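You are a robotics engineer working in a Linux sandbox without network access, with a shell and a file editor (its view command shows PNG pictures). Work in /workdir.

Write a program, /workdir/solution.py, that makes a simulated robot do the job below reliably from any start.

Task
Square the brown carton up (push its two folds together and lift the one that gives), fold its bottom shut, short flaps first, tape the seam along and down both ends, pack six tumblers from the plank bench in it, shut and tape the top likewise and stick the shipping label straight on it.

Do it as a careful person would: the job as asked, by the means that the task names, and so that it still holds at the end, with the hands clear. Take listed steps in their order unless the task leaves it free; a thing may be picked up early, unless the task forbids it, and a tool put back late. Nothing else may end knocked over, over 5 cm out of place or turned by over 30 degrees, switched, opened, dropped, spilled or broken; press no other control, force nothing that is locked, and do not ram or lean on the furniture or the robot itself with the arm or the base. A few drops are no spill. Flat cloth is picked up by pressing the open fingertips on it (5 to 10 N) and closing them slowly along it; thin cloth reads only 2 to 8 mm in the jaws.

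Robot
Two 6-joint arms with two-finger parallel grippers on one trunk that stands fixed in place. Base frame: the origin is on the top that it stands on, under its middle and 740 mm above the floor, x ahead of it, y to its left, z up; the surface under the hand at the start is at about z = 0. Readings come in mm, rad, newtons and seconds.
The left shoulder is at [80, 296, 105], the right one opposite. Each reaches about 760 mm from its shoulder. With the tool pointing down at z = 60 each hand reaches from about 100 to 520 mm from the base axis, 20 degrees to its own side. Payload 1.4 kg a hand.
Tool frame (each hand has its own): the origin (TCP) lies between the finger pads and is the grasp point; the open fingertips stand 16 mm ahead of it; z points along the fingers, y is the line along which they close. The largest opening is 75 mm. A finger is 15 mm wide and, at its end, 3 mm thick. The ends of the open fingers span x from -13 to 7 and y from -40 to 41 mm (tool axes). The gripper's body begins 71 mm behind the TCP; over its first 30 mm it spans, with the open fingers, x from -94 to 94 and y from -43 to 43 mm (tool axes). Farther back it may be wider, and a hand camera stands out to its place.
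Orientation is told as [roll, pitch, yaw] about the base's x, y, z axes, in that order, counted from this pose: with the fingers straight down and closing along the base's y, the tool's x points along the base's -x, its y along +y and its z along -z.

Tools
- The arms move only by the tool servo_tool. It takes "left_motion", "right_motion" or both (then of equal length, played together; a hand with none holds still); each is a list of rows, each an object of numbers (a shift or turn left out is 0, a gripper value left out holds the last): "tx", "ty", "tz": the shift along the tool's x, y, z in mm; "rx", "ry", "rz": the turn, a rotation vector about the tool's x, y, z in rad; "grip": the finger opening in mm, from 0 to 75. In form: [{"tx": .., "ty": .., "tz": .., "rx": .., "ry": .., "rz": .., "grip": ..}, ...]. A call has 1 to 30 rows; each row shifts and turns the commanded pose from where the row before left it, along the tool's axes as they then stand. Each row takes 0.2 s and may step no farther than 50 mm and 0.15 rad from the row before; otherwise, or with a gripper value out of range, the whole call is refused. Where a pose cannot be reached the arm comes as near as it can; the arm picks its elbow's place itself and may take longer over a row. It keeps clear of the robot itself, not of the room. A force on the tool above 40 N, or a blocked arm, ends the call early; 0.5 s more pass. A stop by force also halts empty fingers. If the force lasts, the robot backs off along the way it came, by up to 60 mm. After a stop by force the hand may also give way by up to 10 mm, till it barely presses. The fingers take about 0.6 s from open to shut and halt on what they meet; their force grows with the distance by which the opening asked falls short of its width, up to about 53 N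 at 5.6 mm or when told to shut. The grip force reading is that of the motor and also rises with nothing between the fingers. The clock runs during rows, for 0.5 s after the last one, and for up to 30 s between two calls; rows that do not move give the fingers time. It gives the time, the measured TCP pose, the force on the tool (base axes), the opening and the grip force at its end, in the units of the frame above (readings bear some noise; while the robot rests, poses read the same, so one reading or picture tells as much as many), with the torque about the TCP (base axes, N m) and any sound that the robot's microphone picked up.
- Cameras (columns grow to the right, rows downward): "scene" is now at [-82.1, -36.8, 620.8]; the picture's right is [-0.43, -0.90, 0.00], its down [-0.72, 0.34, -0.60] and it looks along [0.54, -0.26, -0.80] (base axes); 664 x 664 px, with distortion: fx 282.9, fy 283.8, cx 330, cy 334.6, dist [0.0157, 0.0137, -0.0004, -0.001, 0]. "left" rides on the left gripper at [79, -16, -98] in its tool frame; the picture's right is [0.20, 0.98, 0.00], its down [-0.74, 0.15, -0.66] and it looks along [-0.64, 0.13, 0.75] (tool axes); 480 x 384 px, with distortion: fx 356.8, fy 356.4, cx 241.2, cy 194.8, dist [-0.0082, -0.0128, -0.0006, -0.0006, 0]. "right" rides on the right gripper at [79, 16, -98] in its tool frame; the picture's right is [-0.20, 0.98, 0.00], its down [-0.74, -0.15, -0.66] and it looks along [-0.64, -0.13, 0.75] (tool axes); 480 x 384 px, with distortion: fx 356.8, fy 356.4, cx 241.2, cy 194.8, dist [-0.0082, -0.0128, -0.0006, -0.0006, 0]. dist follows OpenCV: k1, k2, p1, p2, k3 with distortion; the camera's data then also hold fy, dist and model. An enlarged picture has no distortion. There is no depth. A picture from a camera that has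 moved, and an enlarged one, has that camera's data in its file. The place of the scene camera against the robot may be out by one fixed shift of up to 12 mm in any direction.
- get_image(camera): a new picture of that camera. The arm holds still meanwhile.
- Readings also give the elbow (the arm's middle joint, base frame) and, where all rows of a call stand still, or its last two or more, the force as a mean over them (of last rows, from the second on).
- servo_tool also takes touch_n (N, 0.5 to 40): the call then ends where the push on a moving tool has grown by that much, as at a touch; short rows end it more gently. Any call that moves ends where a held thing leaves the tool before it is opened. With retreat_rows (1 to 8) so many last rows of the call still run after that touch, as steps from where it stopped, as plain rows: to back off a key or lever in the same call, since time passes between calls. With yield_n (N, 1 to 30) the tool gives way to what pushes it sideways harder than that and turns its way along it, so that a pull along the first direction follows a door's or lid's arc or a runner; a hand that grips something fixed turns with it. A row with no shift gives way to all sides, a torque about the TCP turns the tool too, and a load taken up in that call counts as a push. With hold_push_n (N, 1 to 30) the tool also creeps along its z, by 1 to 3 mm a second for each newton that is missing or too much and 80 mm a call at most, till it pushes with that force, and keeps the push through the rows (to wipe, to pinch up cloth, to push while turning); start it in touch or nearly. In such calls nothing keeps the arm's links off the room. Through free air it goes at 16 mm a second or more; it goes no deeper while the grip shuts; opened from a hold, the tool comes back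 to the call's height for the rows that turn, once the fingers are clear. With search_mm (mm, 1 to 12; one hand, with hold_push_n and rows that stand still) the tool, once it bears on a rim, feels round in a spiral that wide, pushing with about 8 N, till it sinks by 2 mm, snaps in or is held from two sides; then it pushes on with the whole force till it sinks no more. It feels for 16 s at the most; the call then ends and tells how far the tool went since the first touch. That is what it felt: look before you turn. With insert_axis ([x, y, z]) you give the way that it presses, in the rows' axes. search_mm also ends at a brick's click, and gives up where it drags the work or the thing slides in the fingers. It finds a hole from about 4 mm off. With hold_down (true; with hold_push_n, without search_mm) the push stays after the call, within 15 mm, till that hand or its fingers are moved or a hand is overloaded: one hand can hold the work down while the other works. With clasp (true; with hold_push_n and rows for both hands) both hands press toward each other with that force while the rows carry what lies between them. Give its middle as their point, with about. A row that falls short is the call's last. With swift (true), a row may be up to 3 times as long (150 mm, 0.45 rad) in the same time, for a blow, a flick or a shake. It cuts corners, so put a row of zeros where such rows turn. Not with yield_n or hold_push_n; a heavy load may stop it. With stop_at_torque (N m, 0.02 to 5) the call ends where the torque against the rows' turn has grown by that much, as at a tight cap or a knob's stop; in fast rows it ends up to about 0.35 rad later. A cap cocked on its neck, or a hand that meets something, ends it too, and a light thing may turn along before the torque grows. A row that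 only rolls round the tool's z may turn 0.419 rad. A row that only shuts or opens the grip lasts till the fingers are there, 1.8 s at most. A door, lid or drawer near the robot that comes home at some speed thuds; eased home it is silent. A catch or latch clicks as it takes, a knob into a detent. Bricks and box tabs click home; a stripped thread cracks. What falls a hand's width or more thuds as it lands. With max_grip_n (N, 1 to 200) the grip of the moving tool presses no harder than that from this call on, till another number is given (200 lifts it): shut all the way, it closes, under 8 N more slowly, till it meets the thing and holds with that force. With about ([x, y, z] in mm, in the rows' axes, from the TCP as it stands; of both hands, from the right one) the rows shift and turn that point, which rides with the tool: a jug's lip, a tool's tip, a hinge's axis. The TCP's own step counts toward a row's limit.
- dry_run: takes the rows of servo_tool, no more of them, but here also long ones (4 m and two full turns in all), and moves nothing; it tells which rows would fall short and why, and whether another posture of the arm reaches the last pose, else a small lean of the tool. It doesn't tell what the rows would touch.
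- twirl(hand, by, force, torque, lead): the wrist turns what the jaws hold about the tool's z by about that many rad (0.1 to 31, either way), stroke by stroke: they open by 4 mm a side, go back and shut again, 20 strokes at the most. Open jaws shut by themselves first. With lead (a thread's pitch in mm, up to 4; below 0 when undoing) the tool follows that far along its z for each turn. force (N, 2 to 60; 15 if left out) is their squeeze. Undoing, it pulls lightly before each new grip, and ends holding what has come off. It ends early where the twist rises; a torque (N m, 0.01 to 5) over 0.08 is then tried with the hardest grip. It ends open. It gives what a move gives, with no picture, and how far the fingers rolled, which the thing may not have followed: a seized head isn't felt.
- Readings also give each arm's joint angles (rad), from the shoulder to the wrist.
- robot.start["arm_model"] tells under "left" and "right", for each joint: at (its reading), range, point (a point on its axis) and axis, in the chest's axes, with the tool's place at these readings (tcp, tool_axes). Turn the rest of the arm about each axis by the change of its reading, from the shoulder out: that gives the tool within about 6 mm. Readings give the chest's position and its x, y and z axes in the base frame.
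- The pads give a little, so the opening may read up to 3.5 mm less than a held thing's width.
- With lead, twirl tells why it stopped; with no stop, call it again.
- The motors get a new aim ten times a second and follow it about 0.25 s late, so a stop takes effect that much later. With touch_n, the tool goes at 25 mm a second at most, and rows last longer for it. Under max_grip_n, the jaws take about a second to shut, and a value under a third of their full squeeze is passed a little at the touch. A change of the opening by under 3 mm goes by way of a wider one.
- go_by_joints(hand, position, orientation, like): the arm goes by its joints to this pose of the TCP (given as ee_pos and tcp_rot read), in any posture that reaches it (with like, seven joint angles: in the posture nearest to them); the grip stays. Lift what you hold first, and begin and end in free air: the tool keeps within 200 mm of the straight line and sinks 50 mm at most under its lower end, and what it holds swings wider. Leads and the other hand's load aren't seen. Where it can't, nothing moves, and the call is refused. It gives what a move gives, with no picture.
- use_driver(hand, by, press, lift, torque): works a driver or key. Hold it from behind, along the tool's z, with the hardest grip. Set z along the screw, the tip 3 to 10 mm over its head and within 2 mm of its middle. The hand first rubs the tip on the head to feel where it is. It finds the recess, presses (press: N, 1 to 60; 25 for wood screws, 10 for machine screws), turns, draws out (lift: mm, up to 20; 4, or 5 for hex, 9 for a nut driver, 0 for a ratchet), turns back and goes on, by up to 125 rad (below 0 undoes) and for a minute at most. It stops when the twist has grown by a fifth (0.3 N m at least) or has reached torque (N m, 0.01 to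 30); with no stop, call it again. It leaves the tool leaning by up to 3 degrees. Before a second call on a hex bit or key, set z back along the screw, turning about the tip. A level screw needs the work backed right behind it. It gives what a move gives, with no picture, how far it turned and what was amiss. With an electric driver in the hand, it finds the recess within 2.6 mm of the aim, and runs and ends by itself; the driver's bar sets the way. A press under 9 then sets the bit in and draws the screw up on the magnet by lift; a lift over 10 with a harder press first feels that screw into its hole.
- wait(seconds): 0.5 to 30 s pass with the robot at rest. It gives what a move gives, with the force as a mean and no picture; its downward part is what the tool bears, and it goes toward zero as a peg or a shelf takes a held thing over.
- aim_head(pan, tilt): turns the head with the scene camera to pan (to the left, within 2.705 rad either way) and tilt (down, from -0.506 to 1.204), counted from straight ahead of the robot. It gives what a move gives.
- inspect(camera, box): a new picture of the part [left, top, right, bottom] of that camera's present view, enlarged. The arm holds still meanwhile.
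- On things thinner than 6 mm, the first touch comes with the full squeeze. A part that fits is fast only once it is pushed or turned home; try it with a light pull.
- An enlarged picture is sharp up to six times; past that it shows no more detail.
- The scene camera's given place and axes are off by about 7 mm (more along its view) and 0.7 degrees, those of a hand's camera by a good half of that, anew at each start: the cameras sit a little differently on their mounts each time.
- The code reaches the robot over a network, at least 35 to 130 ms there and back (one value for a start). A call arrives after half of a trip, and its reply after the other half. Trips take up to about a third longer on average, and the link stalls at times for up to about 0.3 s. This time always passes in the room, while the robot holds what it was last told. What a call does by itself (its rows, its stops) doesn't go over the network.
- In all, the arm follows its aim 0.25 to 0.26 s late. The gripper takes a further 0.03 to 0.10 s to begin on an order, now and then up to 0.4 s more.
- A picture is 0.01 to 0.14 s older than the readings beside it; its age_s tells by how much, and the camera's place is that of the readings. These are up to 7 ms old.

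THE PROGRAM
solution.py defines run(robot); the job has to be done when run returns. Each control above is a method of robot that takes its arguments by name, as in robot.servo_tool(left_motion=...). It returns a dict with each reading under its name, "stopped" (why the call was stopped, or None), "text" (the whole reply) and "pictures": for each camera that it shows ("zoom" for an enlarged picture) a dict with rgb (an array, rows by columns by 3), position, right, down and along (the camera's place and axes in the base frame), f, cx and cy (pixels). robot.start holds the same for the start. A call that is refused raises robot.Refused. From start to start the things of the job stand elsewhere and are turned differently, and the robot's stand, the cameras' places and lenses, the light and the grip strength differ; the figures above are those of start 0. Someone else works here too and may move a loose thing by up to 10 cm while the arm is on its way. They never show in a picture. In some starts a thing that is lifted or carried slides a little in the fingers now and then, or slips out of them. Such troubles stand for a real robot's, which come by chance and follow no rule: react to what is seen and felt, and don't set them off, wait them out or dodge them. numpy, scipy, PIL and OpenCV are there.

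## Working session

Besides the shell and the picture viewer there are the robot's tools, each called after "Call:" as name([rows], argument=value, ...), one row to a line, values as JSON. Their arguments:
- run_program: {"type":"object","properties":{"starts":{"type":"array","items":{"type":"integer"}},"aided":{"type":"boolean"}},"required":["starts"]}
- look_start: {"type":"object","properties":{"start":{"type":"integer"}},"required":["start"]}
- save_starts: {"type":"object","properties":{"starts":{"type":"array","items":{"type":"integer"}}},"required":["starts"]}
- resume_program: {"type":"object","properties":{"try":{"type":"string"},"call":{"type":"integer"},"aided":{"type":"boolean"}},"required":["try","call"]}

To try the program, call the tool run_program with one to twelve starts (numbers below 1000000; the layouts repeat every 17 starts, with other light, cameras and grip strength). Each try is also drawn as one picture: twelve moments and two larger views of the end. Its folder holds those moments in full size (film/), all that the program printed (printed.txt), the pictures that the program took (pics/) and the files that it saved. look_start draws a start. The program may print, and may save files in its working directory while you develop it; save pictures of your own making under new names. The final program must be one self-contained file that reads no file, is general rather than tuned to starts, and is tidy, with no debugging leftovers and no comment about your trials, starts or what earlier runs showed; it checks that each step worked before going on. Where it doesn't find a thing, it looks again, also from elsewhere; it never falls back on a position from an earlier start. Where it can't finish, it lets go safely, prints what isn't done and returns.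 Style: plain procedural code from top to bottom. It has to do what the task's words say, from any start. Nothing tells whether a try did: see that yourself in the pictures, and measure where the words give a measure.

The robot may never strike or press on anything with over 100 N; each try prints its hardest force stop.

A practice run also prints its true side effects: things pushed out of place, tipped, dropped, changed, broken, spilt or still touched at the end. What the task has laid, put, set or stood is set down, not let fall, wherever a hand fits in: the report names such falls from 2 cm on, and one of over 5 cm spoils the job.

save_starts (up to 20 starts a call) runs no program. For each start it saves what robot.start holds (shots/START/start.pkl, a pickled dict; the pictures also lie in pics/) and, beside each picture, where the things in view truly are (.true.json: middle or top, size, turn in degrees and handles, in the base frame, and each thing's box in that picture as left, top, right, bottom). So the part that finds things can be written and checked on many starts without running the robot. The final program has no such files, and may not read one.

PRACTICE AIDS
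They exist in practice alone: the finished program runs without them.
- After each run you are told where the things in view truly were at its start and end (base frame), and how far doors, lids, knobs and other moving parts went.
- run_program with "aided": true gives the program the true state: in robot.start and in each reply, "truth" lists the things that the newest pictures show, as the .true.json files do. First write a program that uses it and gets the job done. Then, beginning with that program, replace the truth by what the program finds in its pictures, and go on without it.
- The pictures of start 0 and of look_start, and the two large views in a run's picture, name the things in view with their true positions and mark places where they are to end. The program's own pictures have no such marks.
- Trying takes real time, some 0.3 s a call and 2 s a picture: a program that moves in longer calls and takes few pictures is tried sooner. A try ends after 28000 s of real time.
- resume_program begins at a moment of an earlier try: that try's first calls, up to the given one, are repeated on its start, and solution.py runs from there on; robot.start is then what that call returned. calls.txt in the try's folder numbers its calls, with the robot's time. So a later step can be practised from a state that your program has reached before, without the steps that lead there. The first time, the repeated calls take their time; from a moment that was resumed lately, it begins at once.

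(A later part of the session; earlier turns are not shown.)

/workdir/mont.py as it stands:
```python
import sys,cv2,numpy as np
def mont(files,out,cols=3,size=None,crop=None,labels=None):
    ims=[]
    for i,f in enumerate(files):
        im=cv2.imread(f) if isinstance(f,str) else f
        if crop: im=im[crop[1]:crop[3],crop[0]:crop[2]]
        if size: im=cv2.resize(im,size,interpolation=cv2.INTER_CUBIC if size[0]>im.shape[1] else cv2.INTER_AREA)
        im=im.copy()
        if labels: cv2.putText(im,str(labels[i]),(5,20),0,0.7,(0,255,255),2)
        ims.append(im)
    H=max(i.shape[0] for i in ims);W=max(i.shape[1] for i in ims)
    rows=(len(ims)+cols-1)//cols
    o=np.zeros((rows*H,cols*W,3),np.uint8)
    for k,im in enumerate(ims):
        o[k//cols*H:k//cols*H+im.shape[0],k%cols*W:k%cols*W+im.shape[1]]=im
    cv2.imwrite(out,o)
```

```bash
cd /workdir && cat src/e_see.py src/e_see2.py
```

```text
# ---------------------------------------------------------------- finding things

GLASS_RADIUS, GLASS_HEIGHT = 24.5, 58.0
LABEL_HEIGHT, FLAT_TOP = 75.0, 11.0


def tones(view):
    """Lightness, warmth (1 on the bench, near 0 on what is grey) and redness beyond the bench's, for each pixel."""
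    if 'tones' not in view:
        r, g, b = np.log(cv2.GaussianBlur(view['rgb'].astype(np.float32), (0, 0), 0.7) + 10).transpose(2, 0, 1)
        warmth, redness = STATE['bench hue'][view['name']]
        view['tones'] = np.dstack([(r + g + b) / 3, 1 + (r - b - warmth) / 0.58, r - g - redness]).astype(np.float32)
    return view['tones']


def bench_hue(views):
    """The bench's own tint in one camera."""
    grid = level_grid(60, 400, -250, 250, 8)
    r, g, b = np.log(np.vstack([values[inside] for values, inside in (sample(view, grid) for view in views)]) + 10.0).T
    wood = r - b > np.quantile(r - b, 0.3)
    return float(np.median((r - b)[wood])), float(np.median((r - g)[wood]))


def seen_from_above(view, area, cell, z):
    """A grid on a level plane over the area (x0, x1, y0, y1), the picture's three tones on it, and what it shows of it."""
    grid = level_grid(*area, cell, z)
    values, inside = sample(view, grid, tones(view))
    return grid, *np.ascontiguousarray(values.transpose(2, 0, 1)), inside


def patch(x0, x1, y0, y1, cell=2.0):
    return level_grid(x0, x1, y0, y1, cell).reshape(-1, 3)


def disc(inner, outer, centre=(0, 0, 0)):
    points = patch(-outer, outer, -outer, outer, 1.0)
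    radii = np.linalg.norm(points, axis=1)
    return points[(radii >= inner) & (radii <= outer)] + centre


def mean_under(image, points, cell, yaw=0.0):
    """For each place of a top view, the image's mean under these points when they are turned by yaw and laid there."""
    at = np.rint(-(points @ rz(yaw).T)[:, :2] / cell).astype(int)
    half = np.abs(at).max()
    kernel = np.zeros((2 * half + 1, 2 * half + 1), np.float32)
    np.add.at(kernel, (at[:, 0] + half, at[:, 1] + half), 1 / len(points))
    return cv2.filter2D(image.astype(np.float32), -1, kernel, borderType=cv2.BORDER_CONSTANT)


def peaks(score, count, apart_cells):
    score, found = score.copy(), []
    for _ in range(count):
        row, column = np.unravel_index(score.argmax(), score.shape)
        found.append((row, column))
        cv2.circle(score, (int(column), int(row)), int(apart_cells), -9, -1)
    return found


def match_shape(grid, parts, step, count):
    """The likeliest poses of a flat shape, with their scores. Its parts are pairs of a top view and points on it."""
    cell, yaws = grid[0, 0, 0] - grid[1, 0, 0], np.radians(np.arange(-180, 180, step))
    scores = np.array([sum(mean_under(image, points, cell, yaw) for image, points in parts) for yaw in yaws])
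    best, turn = scores.max(0), yaws[scores.argmax(0)]
    return [(best[at], pose(grid[at], rz(turn[at]))) for at in peaks(best, count, 40 / cell)]


def corners(frame, *spans):
    return apply(frame, list(itertools.product(*spans)))


def tumblers_in(view, area, rim=GLASS_HEIGHT, hidden=3):
    """Gold rims round a grey inside: how clear each is, and its place. So many twelfths of a rim may be hidden."""
    x0, x1, y0, y1 = area
    grid, light, warmth, _, inside = seen_from_above(view, (x0 - 30, x1 + 30, y0 - 30, y1 + 30), 1.0, rim)
    gold = np.where(inside, np.minimum(warmth, 1.3) + 0.5 * light, 0)
    ring, within = disc(22, 24), disc(15, 19)
    contrast = np.sort([mean_under(gold, ring[ring @ rz(a)[:, 0] > 22], 1) - mean_under(gold, within[
        within @ rz(a)[:, 0] > 0.96 * np.linalg.norm(within, axis=1)], 1) for a in np.arange(12) * np.pi / 6], axis=0)
    score = np.minimum(contrast[hidden:hidden + 4], 1).mean(0) * (mean_under((warmth < 0.85) & inside, disc(0, 18), 1) > 0.5)
    found = []
    for at in peaks(score, 6, 35):
        if score[at] > 0.36:
            near = np.maximum(score - 0.8 * score[at], 0) * (np.linalg.norm(grid - grid[at], axis=2) < 5)
            found.append((score[at], np.tensordot(near, grid[..., :2], 2) / near.sum()))
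    return found


def tumbler_outline(count):
    """Points on the edge of a tumbler's foot, then on its rim."""
    return np.vstack([ring_of(17.5, 0 * Z, count), ring_of(GLASS_RADIUS, GLASS_HEIGHT * Z, count)])


def tumbler_shapes(view, middle, span, turns, count=1):
    """The best poses near a place for a tumbler that is turned in one of these ways, and how well each explains what is
    dark and what is gold in the picture."""
    (x, y), sight = middle[:2], unit(view['T'][:3, 3] - middle)
    grid, light, warmth, _, inside = seen_from_above(view, (x - span - 50, x + span + 50, y - span - 50, y + span + 50), 2.0, middle[2])
    dark = inside & ((warmth < 0.7) | (light < np.median(light) - 0.55))
    gold, around, scores = cv2.dilate(np.uint8(inside & (warmth > 1.35)), np.ones((2, 2))), patch(-64, 64, -64, 64, 3), []
    for R in turns:
        points = (tumbler_outline(24) - GLASS_HEIGHT / 2 * Z) @ R.T
        flat = points - np.outer(points[:, 2], sight / sight[2])
        sides = ConvexHull(flat[:, :2]).equations
        out = (around[:, :2] @ sides[:, :2].T + sides[:, 2]).max(1)
        rim = flat[24:][(points[24:] - points[24:].mean(0)) @ sight > 0] - 2 * (R[:, 2] - R[2, 2] * sight / sight[2])
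        scores.append(mean_under(dark, around[out < -3], 2) - mean_under(dark, around[(out > 2) & (out < 8)], 2) + 0.5 * mean_under(gold, rim, 2))
    scores = np.array(scores)[:, 25:-25, 25:-25]
    best = [(at, turns[scores.argmax(0)[at]]) for at in peaks(scores.max(0), count, 20)]
    return [(scores.max(0)[at], pose(grid[25:, 25:][at] - GLASS_HEIGHT / 2 * R[:, 2], R)) for at, R in best]


def fallen_in(view, spot, span):
    """The poses of the tumblers that lie on their sides near a spot: origin in the foot, z toward the rim."""
    turns, found = [rz(yaw) @ ry(1.48) for yaw in np.radians(np.arange(0, 360, 5))], []
    for score, frame in tumbler_shapes(view, vec(*spot[:2], 21), span, turns[::3], 1 + span // 30):
        if score > 0.75:
            score, frame = tumbler_shapes(view, apply(frame, GLASS_HEIGHT / 2 * Z), 12, turns)[0]
            standing = tumbler_shapes(view, vec(*apply(frame, GLASS_HEIGHT / 2 * Z)[:2], GLASS_HEIGHT / 2), 24, [np.eye(3)])[0][0]
            print('fallen', apply(frame, 29 * Z).round(), np.degrees(np.arctan2(frame[1, 2], frame[0, 2])).round(), round(score, 2), round(standing, 2))  # DEV
            found += [frame] * bool(score > max(1, standing + 0.05))
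    return found


# ---------------------------------------------------------------- fitting edges

def pieces_of(lines, length=20.0):
    """Straight lines cut into short pieces: an array of their end points."""
    pieces = []
    for a, b in np.asarray(lines, float):
        cuts = np.linspace(a, b, 1 + max(1, round(np.linalg.norm(b - a) / length)))
        pieces += zip(cuts, cuts[1:])
    return np.array(pieces)


def loop(points):
    return list(zip(points, np.roll(points, -1, 0)))


def rectangle(x0, x1, y0, y1, z):
    return np.array([(x0, y0, z), (x1, y0, z), (x1, y1, z), (x0, y1, z)], float)


def card_colour(view):
    """Where the picture shows card, tape or wood, well away from the robot and whatever else is grey."""
    if 'card' not in view:
        light, warmth, _ = tones(view).transpose(2, 0, 1)
        grey = cv2.morphologyEx((warmth < 0.55).astype(np.uint8), cv2.MORPH_OPEN, np.ones((7, 7), np.uint8))
        view['card'] = 1 - cv2.dilate(grey, np.ones((9, 9), np.uint8))
    return view['card']


def edge_profiles(view, pieces, reach, blur, on_card):
    """For each piece, how much of an edge runs beside it at each half millimetre to either side (0 to 1), where the
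    picture can tell, and the step in pixels across it."""
    ends = project(view, pieces)
    along = ends[:, 1] - ends[:, 0]
    scale = 0.5 * view['K'][0, 0] / np.linalg.norm(pieces.mean(1) - view['T'][:3, 3], axis=1)
    across = along[:, ::-1] * [1, -1] * (scale / (np.linalg.norm(along, axis=1) + 1e-6))[:, None]
    offsets = np.arange(-2 * reach, 2 * reach + 1)
    uv = (ends[:, None, None, 0] + np.linspace(0.1, 0.9, 7)[:, None, None] * along[:, None, None]
          + offsets[:, None] * across[:, None, None]).astype(np.float32).reshape(-1, len(offsets), 2)
    usable = card_colour(view) if on_card else np.ones(view['rgb'].shape[:2], np.uint8)
    usable = cv2.remap(usable, uv, None, cv2.INTER_NEAREST).reshape(len(pieces), 7, -1).min(1)
    values = cv2.remap(tones(view), uv, None, cv2.INTER_LINEAR, borderMode=cv2.BORDER_REPLICATE)
    slope = gaussian_filter1d(values.reshape(len(pieces), 7, -1, 3), 2 * blur, axis=2, order=1) * 5 * blur
    strength = np.linalg.norm(np.median(slope, 1) * [1, 0.5, 0], axis=2)
    return usable * strength ** 2 / (strength ** 2 + 0.07 ** 2), usable, across


def edge_matches(view, pieces_at, frame, span, turn, blur, on_card, count=1):
    """The best few poses, apart from each other, within that span and turn of the frame."""
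    shifts = np.linspace(-span, span, 2 * max(7, round(span / 1.6)) + 1)
    tries = np.stack(np.meshgrid(shifts, shifts, np.linspace(-1, 1, 9) * min(0.04, span / 150)), -1).reshape(-1, 3)
    width, found = int(1.5 * span + 12), []
    for yaw in np.arange(-round(turn / 0.08), round(turn / 0.08) + 1) * 0.08:
        start = frame @ pose(R=rz(yaw))
        pieces = pieces_at(start)
        profiles, _, across = edge_profiles(view, pieces, width, blur, on_card)
        middle = pieces.mean(1)
        moves = [X, Y, np.cross(Z, middle - start[:3, 3]) / 100]
        gains = np.array([((project(view, middle + d) - project(view, middle)) * across).sum(1) for d in moves])
        places = 2 * width + (tries * [1, 1, 100]) @ (gains / (across ** 2).sum(1))
        low = np.clip(places.astype(int), 0, 4 * width - 1)
        share, index = np.clip(places - low, 0, 1), np.arange(len(pieces))
        scores = (profiles[index, low] * (1 - share) + profiles[index, low + 1] * share).mean(1)
        found.append(np.column_stack([scores, tries + (0, 0, yaw)]))
    found, poses = np.vstack(found), []
    while len(found) and len(poses) < count:
        _, dx, dy, twist = found[found[:, 0].argmax()]
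        poses.append(shifted(frame @ pose(R=rz(twist)), (dx, dy, 0)))
        found = found[np.hypot(found[:, 1] - dx, found[:, 2] - dy) > 10]
    return poses


def fit_edges(view, pieces_at, frame, reach=25, turn=0.16, on_card=True):
    """Slides and turns a thing on the bench till its edges lie on the picture's. pieces_at gives the edges in sight for
    a pose. Gives the pose and the share of them that the picture bears out."""
    fits = []
    for T in edge_matches(view, pieces_at, frame, reach, turn, 1.6, on_card, 1 + reach // 10):
        for span, blur in ((5, 1.0), (2.5, 0.7)):
            T = edge_matches(view, pieces_at, T, span, 0, blur, on_card)[0]
        fits.append((T, edge_support(view, pieces_at(T), on_card)))
    return max(fits, key=lambda fit: fit[1])


def edge_support(view, pieces, on_card=True):
    """The share of these edges, as far as the picture can tell, that it shows within 2 mm."""
    profiles, usable, _ = edge_profiles(view, pieces, 6, 0.8, on_card)
    return profiles[:, 8:17].max(1).sum() / max(usable[:, 8:17].max(1).sum(), 0.35 * len(pieces))


# ---------------------------------------------------------------- the things on the bench

WHOLE_BENCH = (-120, 900, -1000, 600)
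FLAT_EDGES = pieces_of([((x, s * 48, FLAT_TOP), (x, s * 112, FLAT_TOP)) for s in (1, -1) for x in (-169, -33, -27.5, 167)]
                       + [((x, -44, 9), (x, 44, 9)) for x in (-172, 171)]
                       + [((a, s * y, FLAT_TOP), (b, s * y, FLAT_TOP)) for s in (1, -1)
                          for a, b, y in ((-166, -35, 112.5), (-25, 165, 116))])
ROLLER, ROLL, ROLL_RADIUS, HANDLE_HEIGHT = vec(231, -34, 0), vec(125, 26.5, 0), 54.0, 29.0
LEAFLET_UP = vec(0.5, 0, 0.866)


def flat_carton_guesses(view):
    """The flat carton shows as a smooth brown sheet with two dark slots. Its x runs from the short panel to the long."""
    grid, light, warmth, _, inside = seen_from_above(view, WHOLE_BENCH, 3.0, FLAT_TOP)
    brown = inside & (np.abs(warmth - 1) < 0.3)
    slots = np.minimum(cv2.morphologyEx(light, cv2.MORPH_BLACKHAT, np.ones((5, 5), np.uint8)), 0.35) / 0.35
    rough = np.abs(cv2.GaussianBlur(light, (0, 0), 1.2) - cv2.GaussianBlur(light, (0, 0), 4))
    smooth = np.where(brown, 1 - np.minimum(rough / 0.03, 1), 0)
    return match_shape(grid * [1, 1, 0], [
        (cv2.dilate(slots * inside, np.ones((2, 2))), np.vstack([patch(-31, -29, 50, 110), patch(-31, -29, -110, -50)])),
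        (2 * smooth, np.vstack([patch(-160, -45, -105, 105, 4), patch(-15, 160, -105, 105, 4)]))], 4, 3)


def label_guesses(view):
    """The label shows white on the dark feeder. Its x runs into the feeder."""
    grid, light, warmth, _, inside = seen_from_above(view, WHOLE_BENCH, 4.0, LABEL_HEIGHT)
    level = np.median(light[inside & (np.abs(warmth - 1) < 0.15)])
    white, dark = (inside & (warmth < 0.6) & (s * (light - level) > 0.15) for s in (1, -1))
    around = np.vstack([patch(58, 86, -54, 54), patch(-20, 58, 44, 56), patch(-20, 58, -56, -44)])
    return match_shape(grid, [(white, patch(-46, 46, -34, 34)), (dark, around)], 8, 2)


def red_parts(view):
    """Where the picture is red, or pink from the gloss on what is red."""
    _, warmth, redness = tones(view).transpose(2, 0, 1)
    return redness > 0.26 + 0.2 * np.maximum(warmth - 1, 0)


def gun_guesses(view):
    """The gun shows by its red handle and hub."""
    grid, _, _, redness, inside = seen_from_above(view, WHOLE_BENCH, 4.0, HANDLE_HEIGHT)
    red = inside & (redness > 0.55)
    hub = sample(view, grid + 25 * Z, tones(view))[0][..., 2] > 0.55
    return match_shape(grid, [(red, patch(-60, 50, -12, 12)), (hub & inside, disc(0, 36, ROLL))], 6, 2)


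def label_rim(view, frame):
    """The outline, a point for each half millimetre, of the white patch that lies in the frame's plane near its origin."""
    grid = level_grid(-85, 85, -75, 75, 0.5)
    values, inside = sample(view, apply(frame, grid), tones(view))
    light, grey = values[..., 0], inside & (values[..., 1] < 0.65)
    middle = grey & (np.abs(grid[..., :2]) < 30).all(-1)
    if middle.sum() < 4000:
        return np.zeros((0, 3))
    white = (grey & (light > np.quantile(light[middle], 0.8) - 0.35)).astype(np.uint8)
    white = cv2.morphologyEx(cv2.morphologyEx(white, cv2.MORPH_CLOSE, np.ones((23, 23))), cv2.MORPH_OPEN, np.ones((25, 25)))
    shapes = cv2.findContours(white, cv2.RETR_EXTERNAL, cv2.CHAIN_APPROX_NONE)[0]
    columns, rows = max(shapes, key=cv2.contourArea, default=np.zeros((0, 1, 2), int))[:, 0].T
    return grid[rows, columns]


def label_shows(view, label):
    """Whether a good piece of an end and of a side of the label show where they should, the rest being hidden or not."""
    over = np.abs(label_rim(view, label)[:, :2]) - (50, 38)
    near = over[np.abs(over.max(1)) < 4]
    return np.bincount(near.argmax(1), minlength=2).min() > 50 and np.mean(over.max(1) > 7) < 0.15


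def fit_label(view, frame):
    """The white rectangle that lies in the frame's plane, near its origin: its pose and its size."""
    rim = label_rim(view, frame)
    if not len(rim):
        return frame, np.zeros(2)

    def misfit(x):
        return (np.abs((rim - (*x[:2], 0)) @ rz(x[2] / 50))[:, :2] - x[3:]).max(1)

    x = min((least_squares(misfit, np.r_[rim.mean(0)[:2], turn, 50, 38], loss='cauchy', f_scale=0.7) for turn in (-15, 0, 15)),
            key=lambda result: result.cost).x
    return frame @ pose((*x[:2], 0), rz(x[2] / 50)), 2 * x[3:]


def ring_of(radius, centre, count=24):
    return np.array([centre + radius * rz(a)[:, 0] for a in np.arange(count) * 2 * np.pi / count])


def fit_outline(view, mask, outline, spread):
    """Finds the numbers for which outline(numbers), points in space, runs along the mask's border; spread is their
    usual size. Gives them and the share of the points that fit."""
    mask = mask.astype(np.uint8)
    depth = cv2.distanceTransform(mask, cv2.DIST_L2, 5) - cv2.distanceTransform(1 - mask, cv2.DIST_L2, 5)

    def misfit(x):
        points = outline(x * spread)
        uv = project(view, points)
        values = map_coordinates(depth, uv.T[::-1], order=1, mode='nearest')
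        values = values * np.linalg.norm(points - view['T'][:3, 3], axis=1) / view['K'][0, 0]
        return np.r_[np.where(((uv > 0) & (uv < mask.shape[::-1])).all(1), values, 2.5), x]

    x = np.zeros(len(spread))
    for scale in (10, 3, 1):
        x = least_squares(misfit, x, loss='cauchy', f_scale=scale, diff_step=None, max_nfev=30).x
    return x * spread, np.mean(np.abs(misfit(x)[:-len(x)]) < 2)


def gun_outline(view, gun):
    """The rim of the red hub and the handle's sides and end, as the camera sees them."""
    sight = apply(inverse(gun), view['T'][:3, 3])
    normal = unit(np.cross(X, sight))
    side = np.sign(normal) * [0, 5, 10] + 6 * normal
    return apply(gun, np.vstack([ring_of(38, ROLL + 25 * np.sign(sight[2]) * Z)]
                                + [u * X + s * side for u in range(-52, 45, 8) for s in (1, -1)]
                                + [(-64, w, 13 * np.sign(sight[0] + 64)) for w in (-5, 0, 5)]))


def fit_gun(view, gun):
    """The pose of the gun where it lies, counted from the middle of its handle, and how well it fits."""
    def moved(x):
        return gun @ pose(ROLL + (*x[:2], 0), rz(x[2])) @ pose(-ROLL)

    x, share = fit_outline(view, red_parts(view), lambda x: gun_outline(view, moved(x)), vec(30, 30, 0.3))
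    return moved(x), share


def find_leaflet(view):
    """The leaflet shows as a leaning white board with three rows of three drawings. Gives a score and the pose of its
    lower edge, x to its back."""
    light = cv2.GaussianBlur(tones(view)[..., 0], (0, 0), 1.0)
    cells = np.array(list(itertools.product((50, 137, 225), (-139, -4, 132))))
    around = np.array([(0, 0), (15, 0), (-15, 0), (0, 15), (0, -15), (0, 58), (0, -58), (-30, 50), (30, -50)])
    points = (cells[:, None] + around).reshape(-1, 2) @ np.array([LEAFLET_UP, Y])
    best = (-1, pose((650, -150, 0), rz(0.25)))
    for span, step, yaws in ((500, 12, np.arange(-1.2, 1.2, 0.1)), (24, 3, np.arange(-0.16, 0.17, 0.02))):
        start = best[1]
        places = start[:3, 3] + level_grid(-span, span, -span, span, step).reshape(-1, 1, 3)
        for yaw in yaw_of(start) + yaws:
            values, inside = (a.reshape(-1, 9, 9) for a in sample(view, places + points @ rz(yaw).T, light))
            scores = (np.clip(values[..., 5:].min(2) - values[..., :5].mean(2), -0.3, 0.4) * inside.all(2)).mean(1)
            best = max(best, (scores.max(), pose(places[scores.argmax(), 0], rz(yaw))), key=lambda option: option[0])
    face = pieces_of(loop([v * LEAFLET_UP + u * Y for v, u in ((2, 210), (2, -210), (306, -210), (306, 210))]), 40)
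    return best[0], fit_edges(view, lambda T: apply(T, face), best[1], 12, 0, False)[0]


def find_wall(view):
    """The foot of the wall behind the bench: the line with wood before it and none beyond. Its x points into the wall."""
    wood = (np.abs(tones(view)[..., 1] - 1) < 0.2).astype(np.float32)
    best = (-1, None)
    for yaw in np.radians(np.arange(-20, 75, 1.5)):
        grid = level_grid(300, 1000, -250, 450, 5)
        values, inside = sample(view, grid @ rz(yaw).T, wood)
        share = (values * inside).sum(1) / (inside.sum(1) + 10)
        step = np.convolve(share, np.r_[np.ones(4), -np.ones(4)] / 4, 'valid')
        best = max(best, (step.max(), pose(rz(yaw) @ X * grid[step.argmax() + 4, 0, 0], rz(yaw))), key=lambda option: option[0])
    return best


def free_wood(view):
    """For each place on the bench, how far it is to the bench's edge or to anything that isn't wood or card."""
    grid, _, warmth, _, inside = seen_from_above(view, WHOLE_BENCH, 5.0, 0)
    wood = cv2.medianBlur((inside & (np.abs(warmth - 1) < 0.3)).astype(np.uint8), 3)
    return grid, 5 * cv2.distanceTransform(wood, cv2.DIST_L2, 5)


def tape_shares(view, points):
    """1 where the picture shows the orange of the tape at these points, else 0."""
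    values, inside = sample(view, points, tones(view))
    return (inside & (values[..., 1] > 1.5)).astype(float)


# ---------------------------------------------------------------- seeing the carton

def carton_panels(height, lie=np.eye(3), lower=(0, 0), upper=(0, 0, 0, 0), skew=0, taped=False):
    """The corners of the carton's walls and flaps over its place on the bench, and its edges. The body's middle is that
    high; flap angles are in degrees, the short flaps' first; the short walls are out of square by skew."""
    if not height:
        return rectangle(-170, 170, -115, 115, FLAT_TOP)[None], FLAT_EDGES
    panels, edges = [], []
    for k, (normal, half, width, hinge) in enumerate(((X, 103, 70, 43), (-X, 103, 70, 43), (Y, 73, 101, 47), (-Y, 73, 101, 47))):
        along = np.cross(Z, normal)
        panels.append([half * normal + a * width * along + b * hinge * Z for a, b in ((1, 1), (1, -1), (-1, -1), (-1, 1))])
        edges += loop(panels[-1])[::2] * (k > 1)
        for s, angle in ((-1, lower[k // 2]), (1, upper[k])):
            fold = np.radians(angle)
            base, out = half * normal + s * hinge * Z, 70 * (s * np.cos(fold) * Z - np.sin(fold) * normal)
            panels.append([base + a * (width - 3) * along + b * out for a, b in ((1, 0), (1, 1), (-1, 1), (-1, 0))])
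            edges += loop(panels[-1])[:4 if angle > 20 else 3]
    pieces = pieces_of(edges, 24)
    under_tape = taped & (np.abs(pieces.mean(1)[:, 1]) < 24) & (pieces.mean(1)[:, 2] > 40)
    lay = pose(height * Z, lie @ np.column_stack([X, rz(np.radians(skew)) @ Y, Z]))
    return apply(lay, panels), apply(lay, pieces[~under_tape])


def in_sight(view, frame, panels, pieces):
    """Those pieces of a thing that none of its panels hides."""
    middles = pieces.mean(1)
    rays = apply(inverse(frame), view['T'][:3, 3]) - middles
    rays /= np.linalg.norm(rays, axis=1, keepdims=True)
    seen = np.ones(len(pieces), bool)
    for panel in panels:
        a, b = panel[1] - panel[0], panel[3] - panel[0]
        normal = unit(np.cross(a, b))
        depth = (panel[0] - middles) @ normal
        reach = depth / (rays @ normal + 1e-9)
        shares = (middles + reach[:, None] * rays - panel[0]) @ np.column_stack([a / (a @ a), b / (b @ b)])
        seen &= ~((reach > 0) & (np.abs(depth) > 2.5) & (np.abs(shares - 0.5) < 0.52).all(1))
    return apply(frame, pieces[seen])


def fit_carton(view, shape, frame, reach=25, turn=0.16):
    """The place of the carton in that shape near the frame, and how well it fits."""
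    model = carton_panels(**shape)
    return fit_edges(view, lambda T: in_sight(view, T, *model), frame, reach, turn)


def fit_skewed(view, shape, frame):
    """Refines a fit by letting the short walls stand out of square. Gives the place, how well it fits, and the skew."""
    skews = (0,) if shape is FLAT else (0, 2.5, -2.5, 5, -5) + (8, -8) * ('taped' not in shape and 'lower' not in shape)
    return max(((*fit_carton(view, shape | {'skew': skew}, frame @ place(0, 0, -skew / 3), 8, 0), skew) for skew in skews),
               key=lambda fit: fit[1] - abs(fit[2]) / 200)


def flap_angles(view, shape, frame, flaps):
    """The shape with these of its upper flaps folded as far as the picture shows. A flap that doesn't show stands up."""
    for k in flaps:
        def support(angle):
            upper = [angle if j == k else other for j, other in enumerate(shape['upper'])]
            panels = carton_panels(**shape | {'upper': upper})[0]
            flap = panels[3 * k + 2]
            pieces = in_sight(view, frame, panels, np.vstack([pieces_of(loop(flap)[:3], 12), pieces_of([flap[1:3]], 12)]))
            eye, a, b = view['T'][:3, 3], *apply(frame, flap[[0, 3]])
            pieces = pieces[np.abs((pieces.mean(1) - eye) @ unit(np.cross(a - eye, b - eye))) > 7]
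            profiles = edge_profiles(view, pieces, 5, 0.8, True)[0] if len(pieces) else np.zeros((1, 21))
            return profiles[:, 4:17].max(1).sum() / max(len(pieces), 18), upper

        best, upper = max(map(support, range(-10, 104, 3)))
        print('flap', k, upper[k], round(best, 2))  # DEV
        shape = shape | {'upper': [0 if j == k and best < 0.3 else angle for j, angle in enumerate(upper)]}
    return shape


FLAT = {'height': 0}
TUBE = {'height': 74, 'lie': rx(np.pi / 2)}
STANDING = {'height': 117}
HALF_FOLDED = STANDING | {'upper': (90, 90, 0, 0)}
BOTTOM_FOLDED = STANDING | {'upper': (90, 90, 52, 52)}
SEALED = {'upper': (90, 90, 90, 90), 'taped': True}
BOTTOM_TAPED = STANDING | SEALED
ON_END = {'height': 104, 'lie': ry(np.pi / 2)} | SEALED
UPRIGHT = {'height': 49, 'lower': (90, 90)}
TOP_CREASED = UPRIGHT | {'upper': (66, 66, 0, 0)}
TOP_FOLDED = UPRIGHT | {'upper': (87, 87, 52, 52)}
TOP_TAPED = UPRIGHT | SEALED
```

```bash
cd /workdir && cat devlib.py dry.py | head -220; cat dd; ls runs | tail -20
```

```text
import glob,pickle,sys
exec(''.join(open(f).read() for f in sorted(glob.glob('/workdir/src/*.py'))))
np.set_printoptions(precision=2,suppress=True,linewidth=220)
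from mont import mont
def rundir(r): return sorted(glob.glob(f'/workdir/runs/{r}*'))[-1]
def loadview(run,n):
    d=rundir(run); v=pickle.load(open(f'{d}/views/{n:03d}.pkl','rb'))
    v['rgb']=cv2.imread(f'{d}/views/{n:03d}.png')[...,::-1].copy(); return v
def viewlist(run): return sorted(int(f.split('/')[-1][:-4]) for f in glob.glob(rundir(run)+'/views/*.pkl'))
def down(yaw=0, tilt=0, az=None):
    az = yaw if az is None else az
    return rz(az) @ ry(-tilt) @ rz(yaw - az) @ TOOL_DOWN
def logs(run):
    out=[]
    with open(rundir(run)+'/log.pkl','rb') as f:
        while True:
            try: out.append(pickle.load(f))
            except EOFError: return out
rad=np.radians
def blank(): STATE.update(sag=np.zeros(6), load={h:(0,None) for h in SIDE}, offset={h:np.zeros(6) for h in SIDE}, shift={h:np.zeros(3) for h in SIDE},held={h:np.zeros((0,3)) for h in SIDE},solids={})
def dense(hand,g):
    P=hand_points(hand,g); ex=[]
    for s in (1,-1):
        prof=[(16,2,-4),(0,4.5,-19),(-15,7,-35),(-28,12,-48),(-42,18,-62),(-50,22,-77),(-58,27,-92),(-70,27,-92)]
        ex+=[(x,s*min(g/2+th,56),z) for z,th,x0 in prof for x in np.linspace(x0,7,6)]
        ex+=[(x,s*43,z) for z in (-75,-95) for x in np.linspace(-92,5,6)]
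    return np.vstack([P,ex])
def forces(run,mark='end',lo=0,hi=9999,point=TIP):
    st,_=pickle.load(open(rundir(run)+'/mark_%s.pkl'%mark,'rb')); STATE.update(st)
    for n,cmd,r in logs(run):
        if not lo<=n<=hi: continue
        out=[]
        for h in SIDE:
            qc=ik(h,cmd[h])[0]; q=ik(h,read_pose(h,r))[0]; tau=(qc-q)*STIFFNESS
            J=jacobian(h,q,point)[:3]*1e-3; w=1/np.array([1,1,1,.15,.15,.15])
            F=np.linalg.lstsq(J.T*w[:,None],tau*w,rcond=None)[0]
            out.append('%s tip %s F %s'%(h[0],apply(to_true(h,read_pose(h,r)),point).round(),F.round(1)))
        print(n,' | '.join(out))
import json
def layout(n):
    out={}
    for f in glob.glob(f'/workdir/shots/{n}/pics/*.true.json'):
        d=json.load(open(f)); d=d if isinstance(d,list) else d.get('things',d)
        for t in d:
            p=t.get('centre') or t.get('top') or t.get('middle')
            out[(t['name'],tuple(p))]=t
    return list(out.values())
def named(L,name): return [t for t in L if t['name']==name]
SURVEY=[0,1,2,3,4,6,7,9,10,12,14,16]
def sv(n,call): return loadview('059_start%d'%n if n!=1 else '059_start1/../059_start1',call)
def rundir(r):
    return '/workdir/runs/'+r if os.path.isdir('/workdir/runs/'+r) else sorted(glob.glob(f'/workdir/runs/{r}*'))[-1]
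import os
def state(run,mark='end'): STATE.update(pickle.load(open(rundir(run)+'/mark_%s.pkl'%mark,'rb'))[0])
def all_truth(run):
    out={}
    for c in viewlist(run):
        v=pickle.load(open(f'{rundir(run)}/views/{c:03d}.pkl','rb'))
        for t in v['truth'] or []: out[(t['name'],tuple(t.get('centre') or t.get('top') or t.get('middle')))]=t
    return list(out.values())
DEV_SCORES=[]
def survey(n):
    r='059_start%d'%n; state(r); V={c:loadview(r,c) for c in viewlist(r) if c>50 or c<9}
    for c,v in V.items():
        if c<9: v['T']=v['T']@STATE['scene_fix']
    STATE['bench hue']={'scene':bench_hue([V[51]])}
    return V,all_truth(r)
def err(T,t,dyaw=0,local=(0,0,0)):
    C=pose((*t['centre'][:2],0),rz(rad(t['yaw']+dyaw)))@pose(local); E=inverse(C)@T
    return np.round([E[0,3],E[1,3],np.degrees(yaw_of(E))],1)
def draw(view,pieces,col=(255,0,0)):
    im=view.setdefault('drawn',view['rgb'].copy())
    for a,b in project(view,pieces): cv2.line(im,tuple(np.int32(a*8)),tuple(np.int32(b*8)),col,1,cv2.LINE_AA,3)
    return im[...,::-1]
def overlay(run,n):
    v=loadview(run,n)
    for h in SIDE:
        T=v['hands'][h]; g=v['gaps'][h]
        for s in (1,-1):
            P=apply(T,[(x,s*g/2,z) for x,z in ((7,-60),(7,16),(-4,16),(-62,-42))])
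            draw(v,np.stack([P[:-1],P[1:]],1),(0,255,0))
    return v['drawn'][...,::-1]
def why(hand,T,opening=0,ignore=()):
    o=hand_points(hand,opening); clouds,thick=postures(hand,T,o)
    d={'reach':100*reach_margin(hand,T)+15,'body':body_room(hand,clouds),'bench':bench_room(clouds[0],o)}
    for n,b in STATE['solids'].items():
        if n not in ignore: d[n]=(solid_distance(clouds[0],b)-thick).min()
    return [(k,round(float(v))) for k,v in sorted(d.items(),key=lambda kv:kv[1])[:3]]
def load(run,mark='end'):
    state(run,mark)
    if STATE.get('shape name'): STATE['shape']=globals()[STATE['shape name']]
# kinematic dry run of the whole job with faked perception:  python3 dry.py LAYOUT [last step]
import os,sys,pickle,inspect,time,builtins,numpy as np
n=int(sys.argv[1]); os.makedirs('/tmp/dry%d'%n,exist_ok=True); os.chdir('/tmp/dry%d'%n)
import glob
src=''.join(open(f).read() for f in sorted(glob.glob('/workdir/src/*.py'))).replace('\ndef run(robot)','\ndef final_run(robot)')+open('/workdir/dev.py').read()
g={}; exec(compile(src,'solution.py','exec'),g); globals().update({k:v for k,v in g.items() if not k.startswith('__') and k!='print'})
S=STATE; L=pickle.load(open('/workdir/layouts.pkl','rb'))[n]
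QUIET=('   roll','   lift','   fold','   drag','   levels','   shoved','   packed','take','MARK','   carton')
def say(*a,**k):
    if not (a and isinstance(a[0],str) and a[0].startswith(QUIET)): builtins.print(*[round(float(x),1) if isinstance(x,(float,np.floating)) else x for x in a])
g['print']=say
WORST={}
class Fake:
    class Refused(Exception): pass
    start=pickle.load(open('/workdir/shots/2/start.pkl','rb'))
    def servo_tool(s,left_motion=None,right_motion=None,**kw):
        r=dict(S['reading']); names=[]; f=sys._getframe()
        while f: names.append(f.f_code.co_name); f=f.f_back
        who=next(x for x in names[1:] if x not in ('g','play','move','steer','set_grip','go','roll','lift','bear_down','<genexpr>','<listcomp>','swing','dab','let_go'))
        for h,m in (('left',left_motion),('right',right_motion)):
            if not m: continue
            T=S['command'][h]; U=aim(h); r[h+'_ee_pos']=list(U[:3,3]); r[h+'_tcp_rot']=list(Rotation.from_matrix(U[:3,:3]@TOOL_DOWN).as_euler('xyz'))
            for row in m[::-1]:
                if np.linalg.norm([row['tx'],row['ty'],row['tz']])>50 or np.linalg.norm([row['rx'],row['ry'],row['rz']])>0.15: print('   ROW TOO LONG',who,h,row)
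                out=hand_points(h,row.get('grip',r[h+'_finger_gap'])); clouds,thick=postures(h,T,out)
                vals={'reach':100*reach_margin(h,T)+8,'body':body_room(h,clouds)+5}
                load=apply(T,S['held'][h]); pts=np.vstack([clouds[0],load]); ar=np.r_[thick,np.zeros(len(load))]
                for name,box in S['solids'].items():
                    if name=='carton' and who!='travel': continue
                    if who in ('take_tumbler','grip_tumbler','put_tumbler') and name.startswith('tumbler') and np.linalg.norm((S['tumblers'][name]-T[:3,3])[:2])<30: continue
                    if who in ('take_gun','put_gun_down') and name in GUN_PARTS or 'drag_gun' in names and name in GUN_PARTS or who=='lay_label' and name in ('label',) or 'slide_feeder' in names and name=='feeder': continue
                    vals[name]=(solid_distance(pts,box)-ar).min()
                for k,v in vals.items():
                    if v<8: WORST[(who,h,k)]=min(WORST.get((who,h,k),99),round(v))
                T=T@inverse(pose([row['tx'],row['ty'],row['tz']],turn_matrix([row['rx'],row['ry'],row['rz']])))
            if 'grip' in m[-1]:
                r[h+'_finger_gap']=m[-1]['grip']
                if m[-1]['grip']==0 and 'set_grip' in names: r[h+'_finger_gap']={'take_gun':22,'grip_tumbler':47}.get(names[names.index('set_grip')+1],0)
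            k=len(m)
        r['clock']+=0.2*k+0.7; r['stopped']=None; r['text']=''; r['heard']='snap' if 'tape_seam' in names and '<genexpr>' in names else 'rip'
        return r
    def __getattr__(s,n): return lambda **kw: S['reading']
def nothing(*a,**k): return None
for name in ('look','look_at','snap','confirm_carton','confirm_label','true_up_gun','carton_view','mark','DEV_CARTON'): g[name]=nothing
def parked(): park('left','right')
for name in ('see_tumblers','see_gun','see_label'): g[name]=parked
def fake_survey():
    swing(left=PARKED,right=PARKED)
    S['solids']['wall']=solid(L['wall'],(0,200),(-2000,2000),(-100,1500)); S['solids']['leaflet']=solid(L['leaflet']@pose(R=ry(np.pi/6)),(0,170),(-210,210),(0,306))
    S['wood']=pickle.load(open('/workdir/woods.pkl','rb'))[n]
    note_label(L['label']); note_carton(L['flat'],FLAT); note_gun(L['gun'])
    for k,t in enumerate(L['tumblers']): note_tumbler('tumbler %d'%k,t)
    S['homes']={'label':S['label'],'gun':S['gun']}; S['carton view']=None
def see_carton(*e):
    if e: note_carton(*e[0])
    return S['shape']
g.update(see_carton=see_carton,confirm_gun=lambda:S['gun'],feel_down=lambda *a:0,tape_shows=lambda:True,fit_carton=lambda v,s,f,*a:(f,1),
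    fit_label=lambda v,f:(f,vec(100,76)),see_flaps=lambda *k:[0,0] if S['shape'] is UPRIGHT else [80,80],
    tumblers_in=lambda v,a,**k:[(1,vec(a[0]+15,a[2]+15))])
_sq=square_carton
def fake_square():
    keep=g['pushing']; g['pushing']=lambda h,T,*a:T; _sq(); g['pushing']=keep
g['square_carton']=fake_square
_ts=tape_seam
g['tape_seam']=lambda *a:_ts(*a) or True
begin(Fake()); fake_survey()
for step,words in STEPS[2:]:
    t=time.time(); c=S['reading']['clock']; WORST.clear()
    try: step()
    except Trouble as e:
        import traceback; print('TROUBLE',step.__name__,e,[f.name for f in traceback.extract_tb(sys.exc_info()[2])][1:]); print(WORST); break
    print('==',step.__name__,'cpu %d sim %d'%(time.time()-t,S['reading']['clock']-c),' '.join('%s.%s.%s=%d'%(a,b[0],k,v) for (a,b,k),v in WORST.items()))
    if step.__name__ in sys.argv[2:]: break
#!/bin/bash
# dry-run several layouts on both processors
cd /workdir; export OMP_NUM_THREADS=1 OPENBLAS_NUM_THREADS=1
echo "$@" | tr ' ' '\n' | xargs -P2 -I{} sh -c 'timeout 500 python3 dry.py {} $LAST > /tmp/dry_{}.txt 2>&1'
for n in "$@"; do echo "##### $n"; grep -v -E "${HIDE:-^xxx}" /tmp/dry_$n.txt | cut -c1-220; done
086_start10
086_start12
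086_start4
086_start7
087_start7
088_start0
088_start10
088_start12
088_start7
089_start7
090_start7
091_start7
092_start1
092_start12
092_start4
092_start7
093_start22
093_start23
093_start27
093_start31
```

```bash
cd /workdir && grep -n -E "While|take|tumblers|relocate|carry|clasp|STOP" runs/093_start23/log.txt | cut -c1-200 | tail -70; ls runs/093_start23/*.pkl
```

```text
6:[60] tumblers [[314.0, 9.0], [179.0, -139.0], [262.0, -178.0], [349.0, -226.0], [257.0, -50.0], [16.0, -125.0]] []
9:[60] relocate right 0.5 [440. 100.]
10:[63] take right [ 349. -226.] [-3.8 -0.1]
11:[70] relocate left 0 [360. 160.]
12:[74] take left [314.   9.] [-1.  -0.6]
13:[81] relocate left 0.5 [440. 200.]
14:[84] take left [ 262. -178.] [ 3.2 -0.6]
15:[91] relocate left 0.5 [520.  20.]
16:[94] take left [257. -50.] [ 0.1 -2.6]
17:[101] relocate left 0.5 [540. 100.]
18:[104] take left [ 179. -139.] [ 4.8 -1.4]
19:[105] take left [ 179. -139.] [ 4.7 -1.4]
20:[112] relocate left 0.7 [360. 260.]
21:[115] take left [  16. -125.] [-15.5  -1.2]
22:[116] take left [  16. -125.] [-16.   -1.3]
23:[116] While making room: a tumbler is not where it was
24:[116]  ['make_room', 'clear_tumblers', '<genexpr>', 'relocate', 'take_tumbler', 'confirm_tumbler']
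27:[135] tumblers [[16.0, -125.0], [533.0, 102.0], [514.0, 20.0], [360.0, 160.0], [442.0, 106.0], [437.0, 201.0]] []
30:[135] relocate left 0.7 [360. 260.]
31:[138] take left [  16. -125.] [-15.7  -1.8]
32:[139] take left [  16. -125.] [-15.6  -1.8]
33:[139] While making room: a tumbler is not where it was
34:[139]  ['make_room', 'clear_tumblers', '<genexpr>', 'relocate', 'take_tumbler', 'confirm_tumbler']
37:[158] tumblers [[16.0, -125.0], [533.0, 102.0], [514.0, 20.0], [360.0, 161.0], [442.0, 106.0], [437.0, 201.0]] []
40:[158] relocate left 0.7 [360. 260.]
41:[161] take left [  16. -125.] [-15.9  -1.8]
42:[162] take left [  16. -125.] [-16.   -1.6]
43:[162] While making room: a tumbler is not where it was
44:[162]  ['make_room', 'clear_tumblers', '<genexpr>', 'relocate', 'take_tumbler', 'confirm_tumbler']
47:[181] tumblers [[16.0, -125.0], [533.0, 102.0], [514.0, 20.0], [360.0, 161.0], [442.0, 106.0], [437.0, 201.0]] []
50:[181] relocate left 0.7 [360. 260.]
51:[184] take left [  16. -125.] [-12.6  -1.4]
52:[185] take left [  16. -125.] [-12.7  -1.3]
55:[204] tumblers [[533.0, 101.0], [514.0, 20.0], [360.0, 160.0], [442.0, 105.0], [437.0, 201.0], [345.0, 262.0]] []
56:[204] relocate left 0 [360. 260.]
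57:[207] take left [345. 262.] [-1.8 -0.7]
83:[255] carry 55 2 margin 14
87:[261] carry 15 0 margin 14
91:[267] clasp left 18 0.45 [37. 37. 30.]
92:[267] clasp right 10 0.45 [37. 30. 22.]
165:[364] clasp left 35 0.25 [37. 37. 37.]
166:[364] clasp right 13 0.75 [37. 37. 37.]
167:[364] While turning the carton upright: the right hand cannot reach its goal
173:[371] clasp left 34 0.25 [37. 37. 37.]
174:[371] clasp right 14 0.75 [37. 37. 37.]
175:[371] While turning the carton upright: the right hand cannot reach its goal
runs/093_start23/log.pkl
runs/093_start23/mark_calibrate.pkl
runs/093_start23/mark_end.pkl
runs/093_start23/mark_fold_bottom_long_flaps.pkl
runs/093_start23/mark_fold_bottom_short_flaps.pkl
runs/093_start23/mark_make_room.pkl
runs/093_start23/mark_square_up.pkl
runs/093_start23/mark_stand_bottom_up.pkl
runs/093_start23/mark_survey.pkl
runs/093_start23/mark_tape_bottom.pkl
runs/093_start23/mark_trouble1.pkl
runs/093_start23/mark_trouble2.pkl
runs/093_start23/mark_trouble3.pkl
runs/093_start23/mark_trouble4.pkl
runs/093_start23/mark_trouble5.pkl
```

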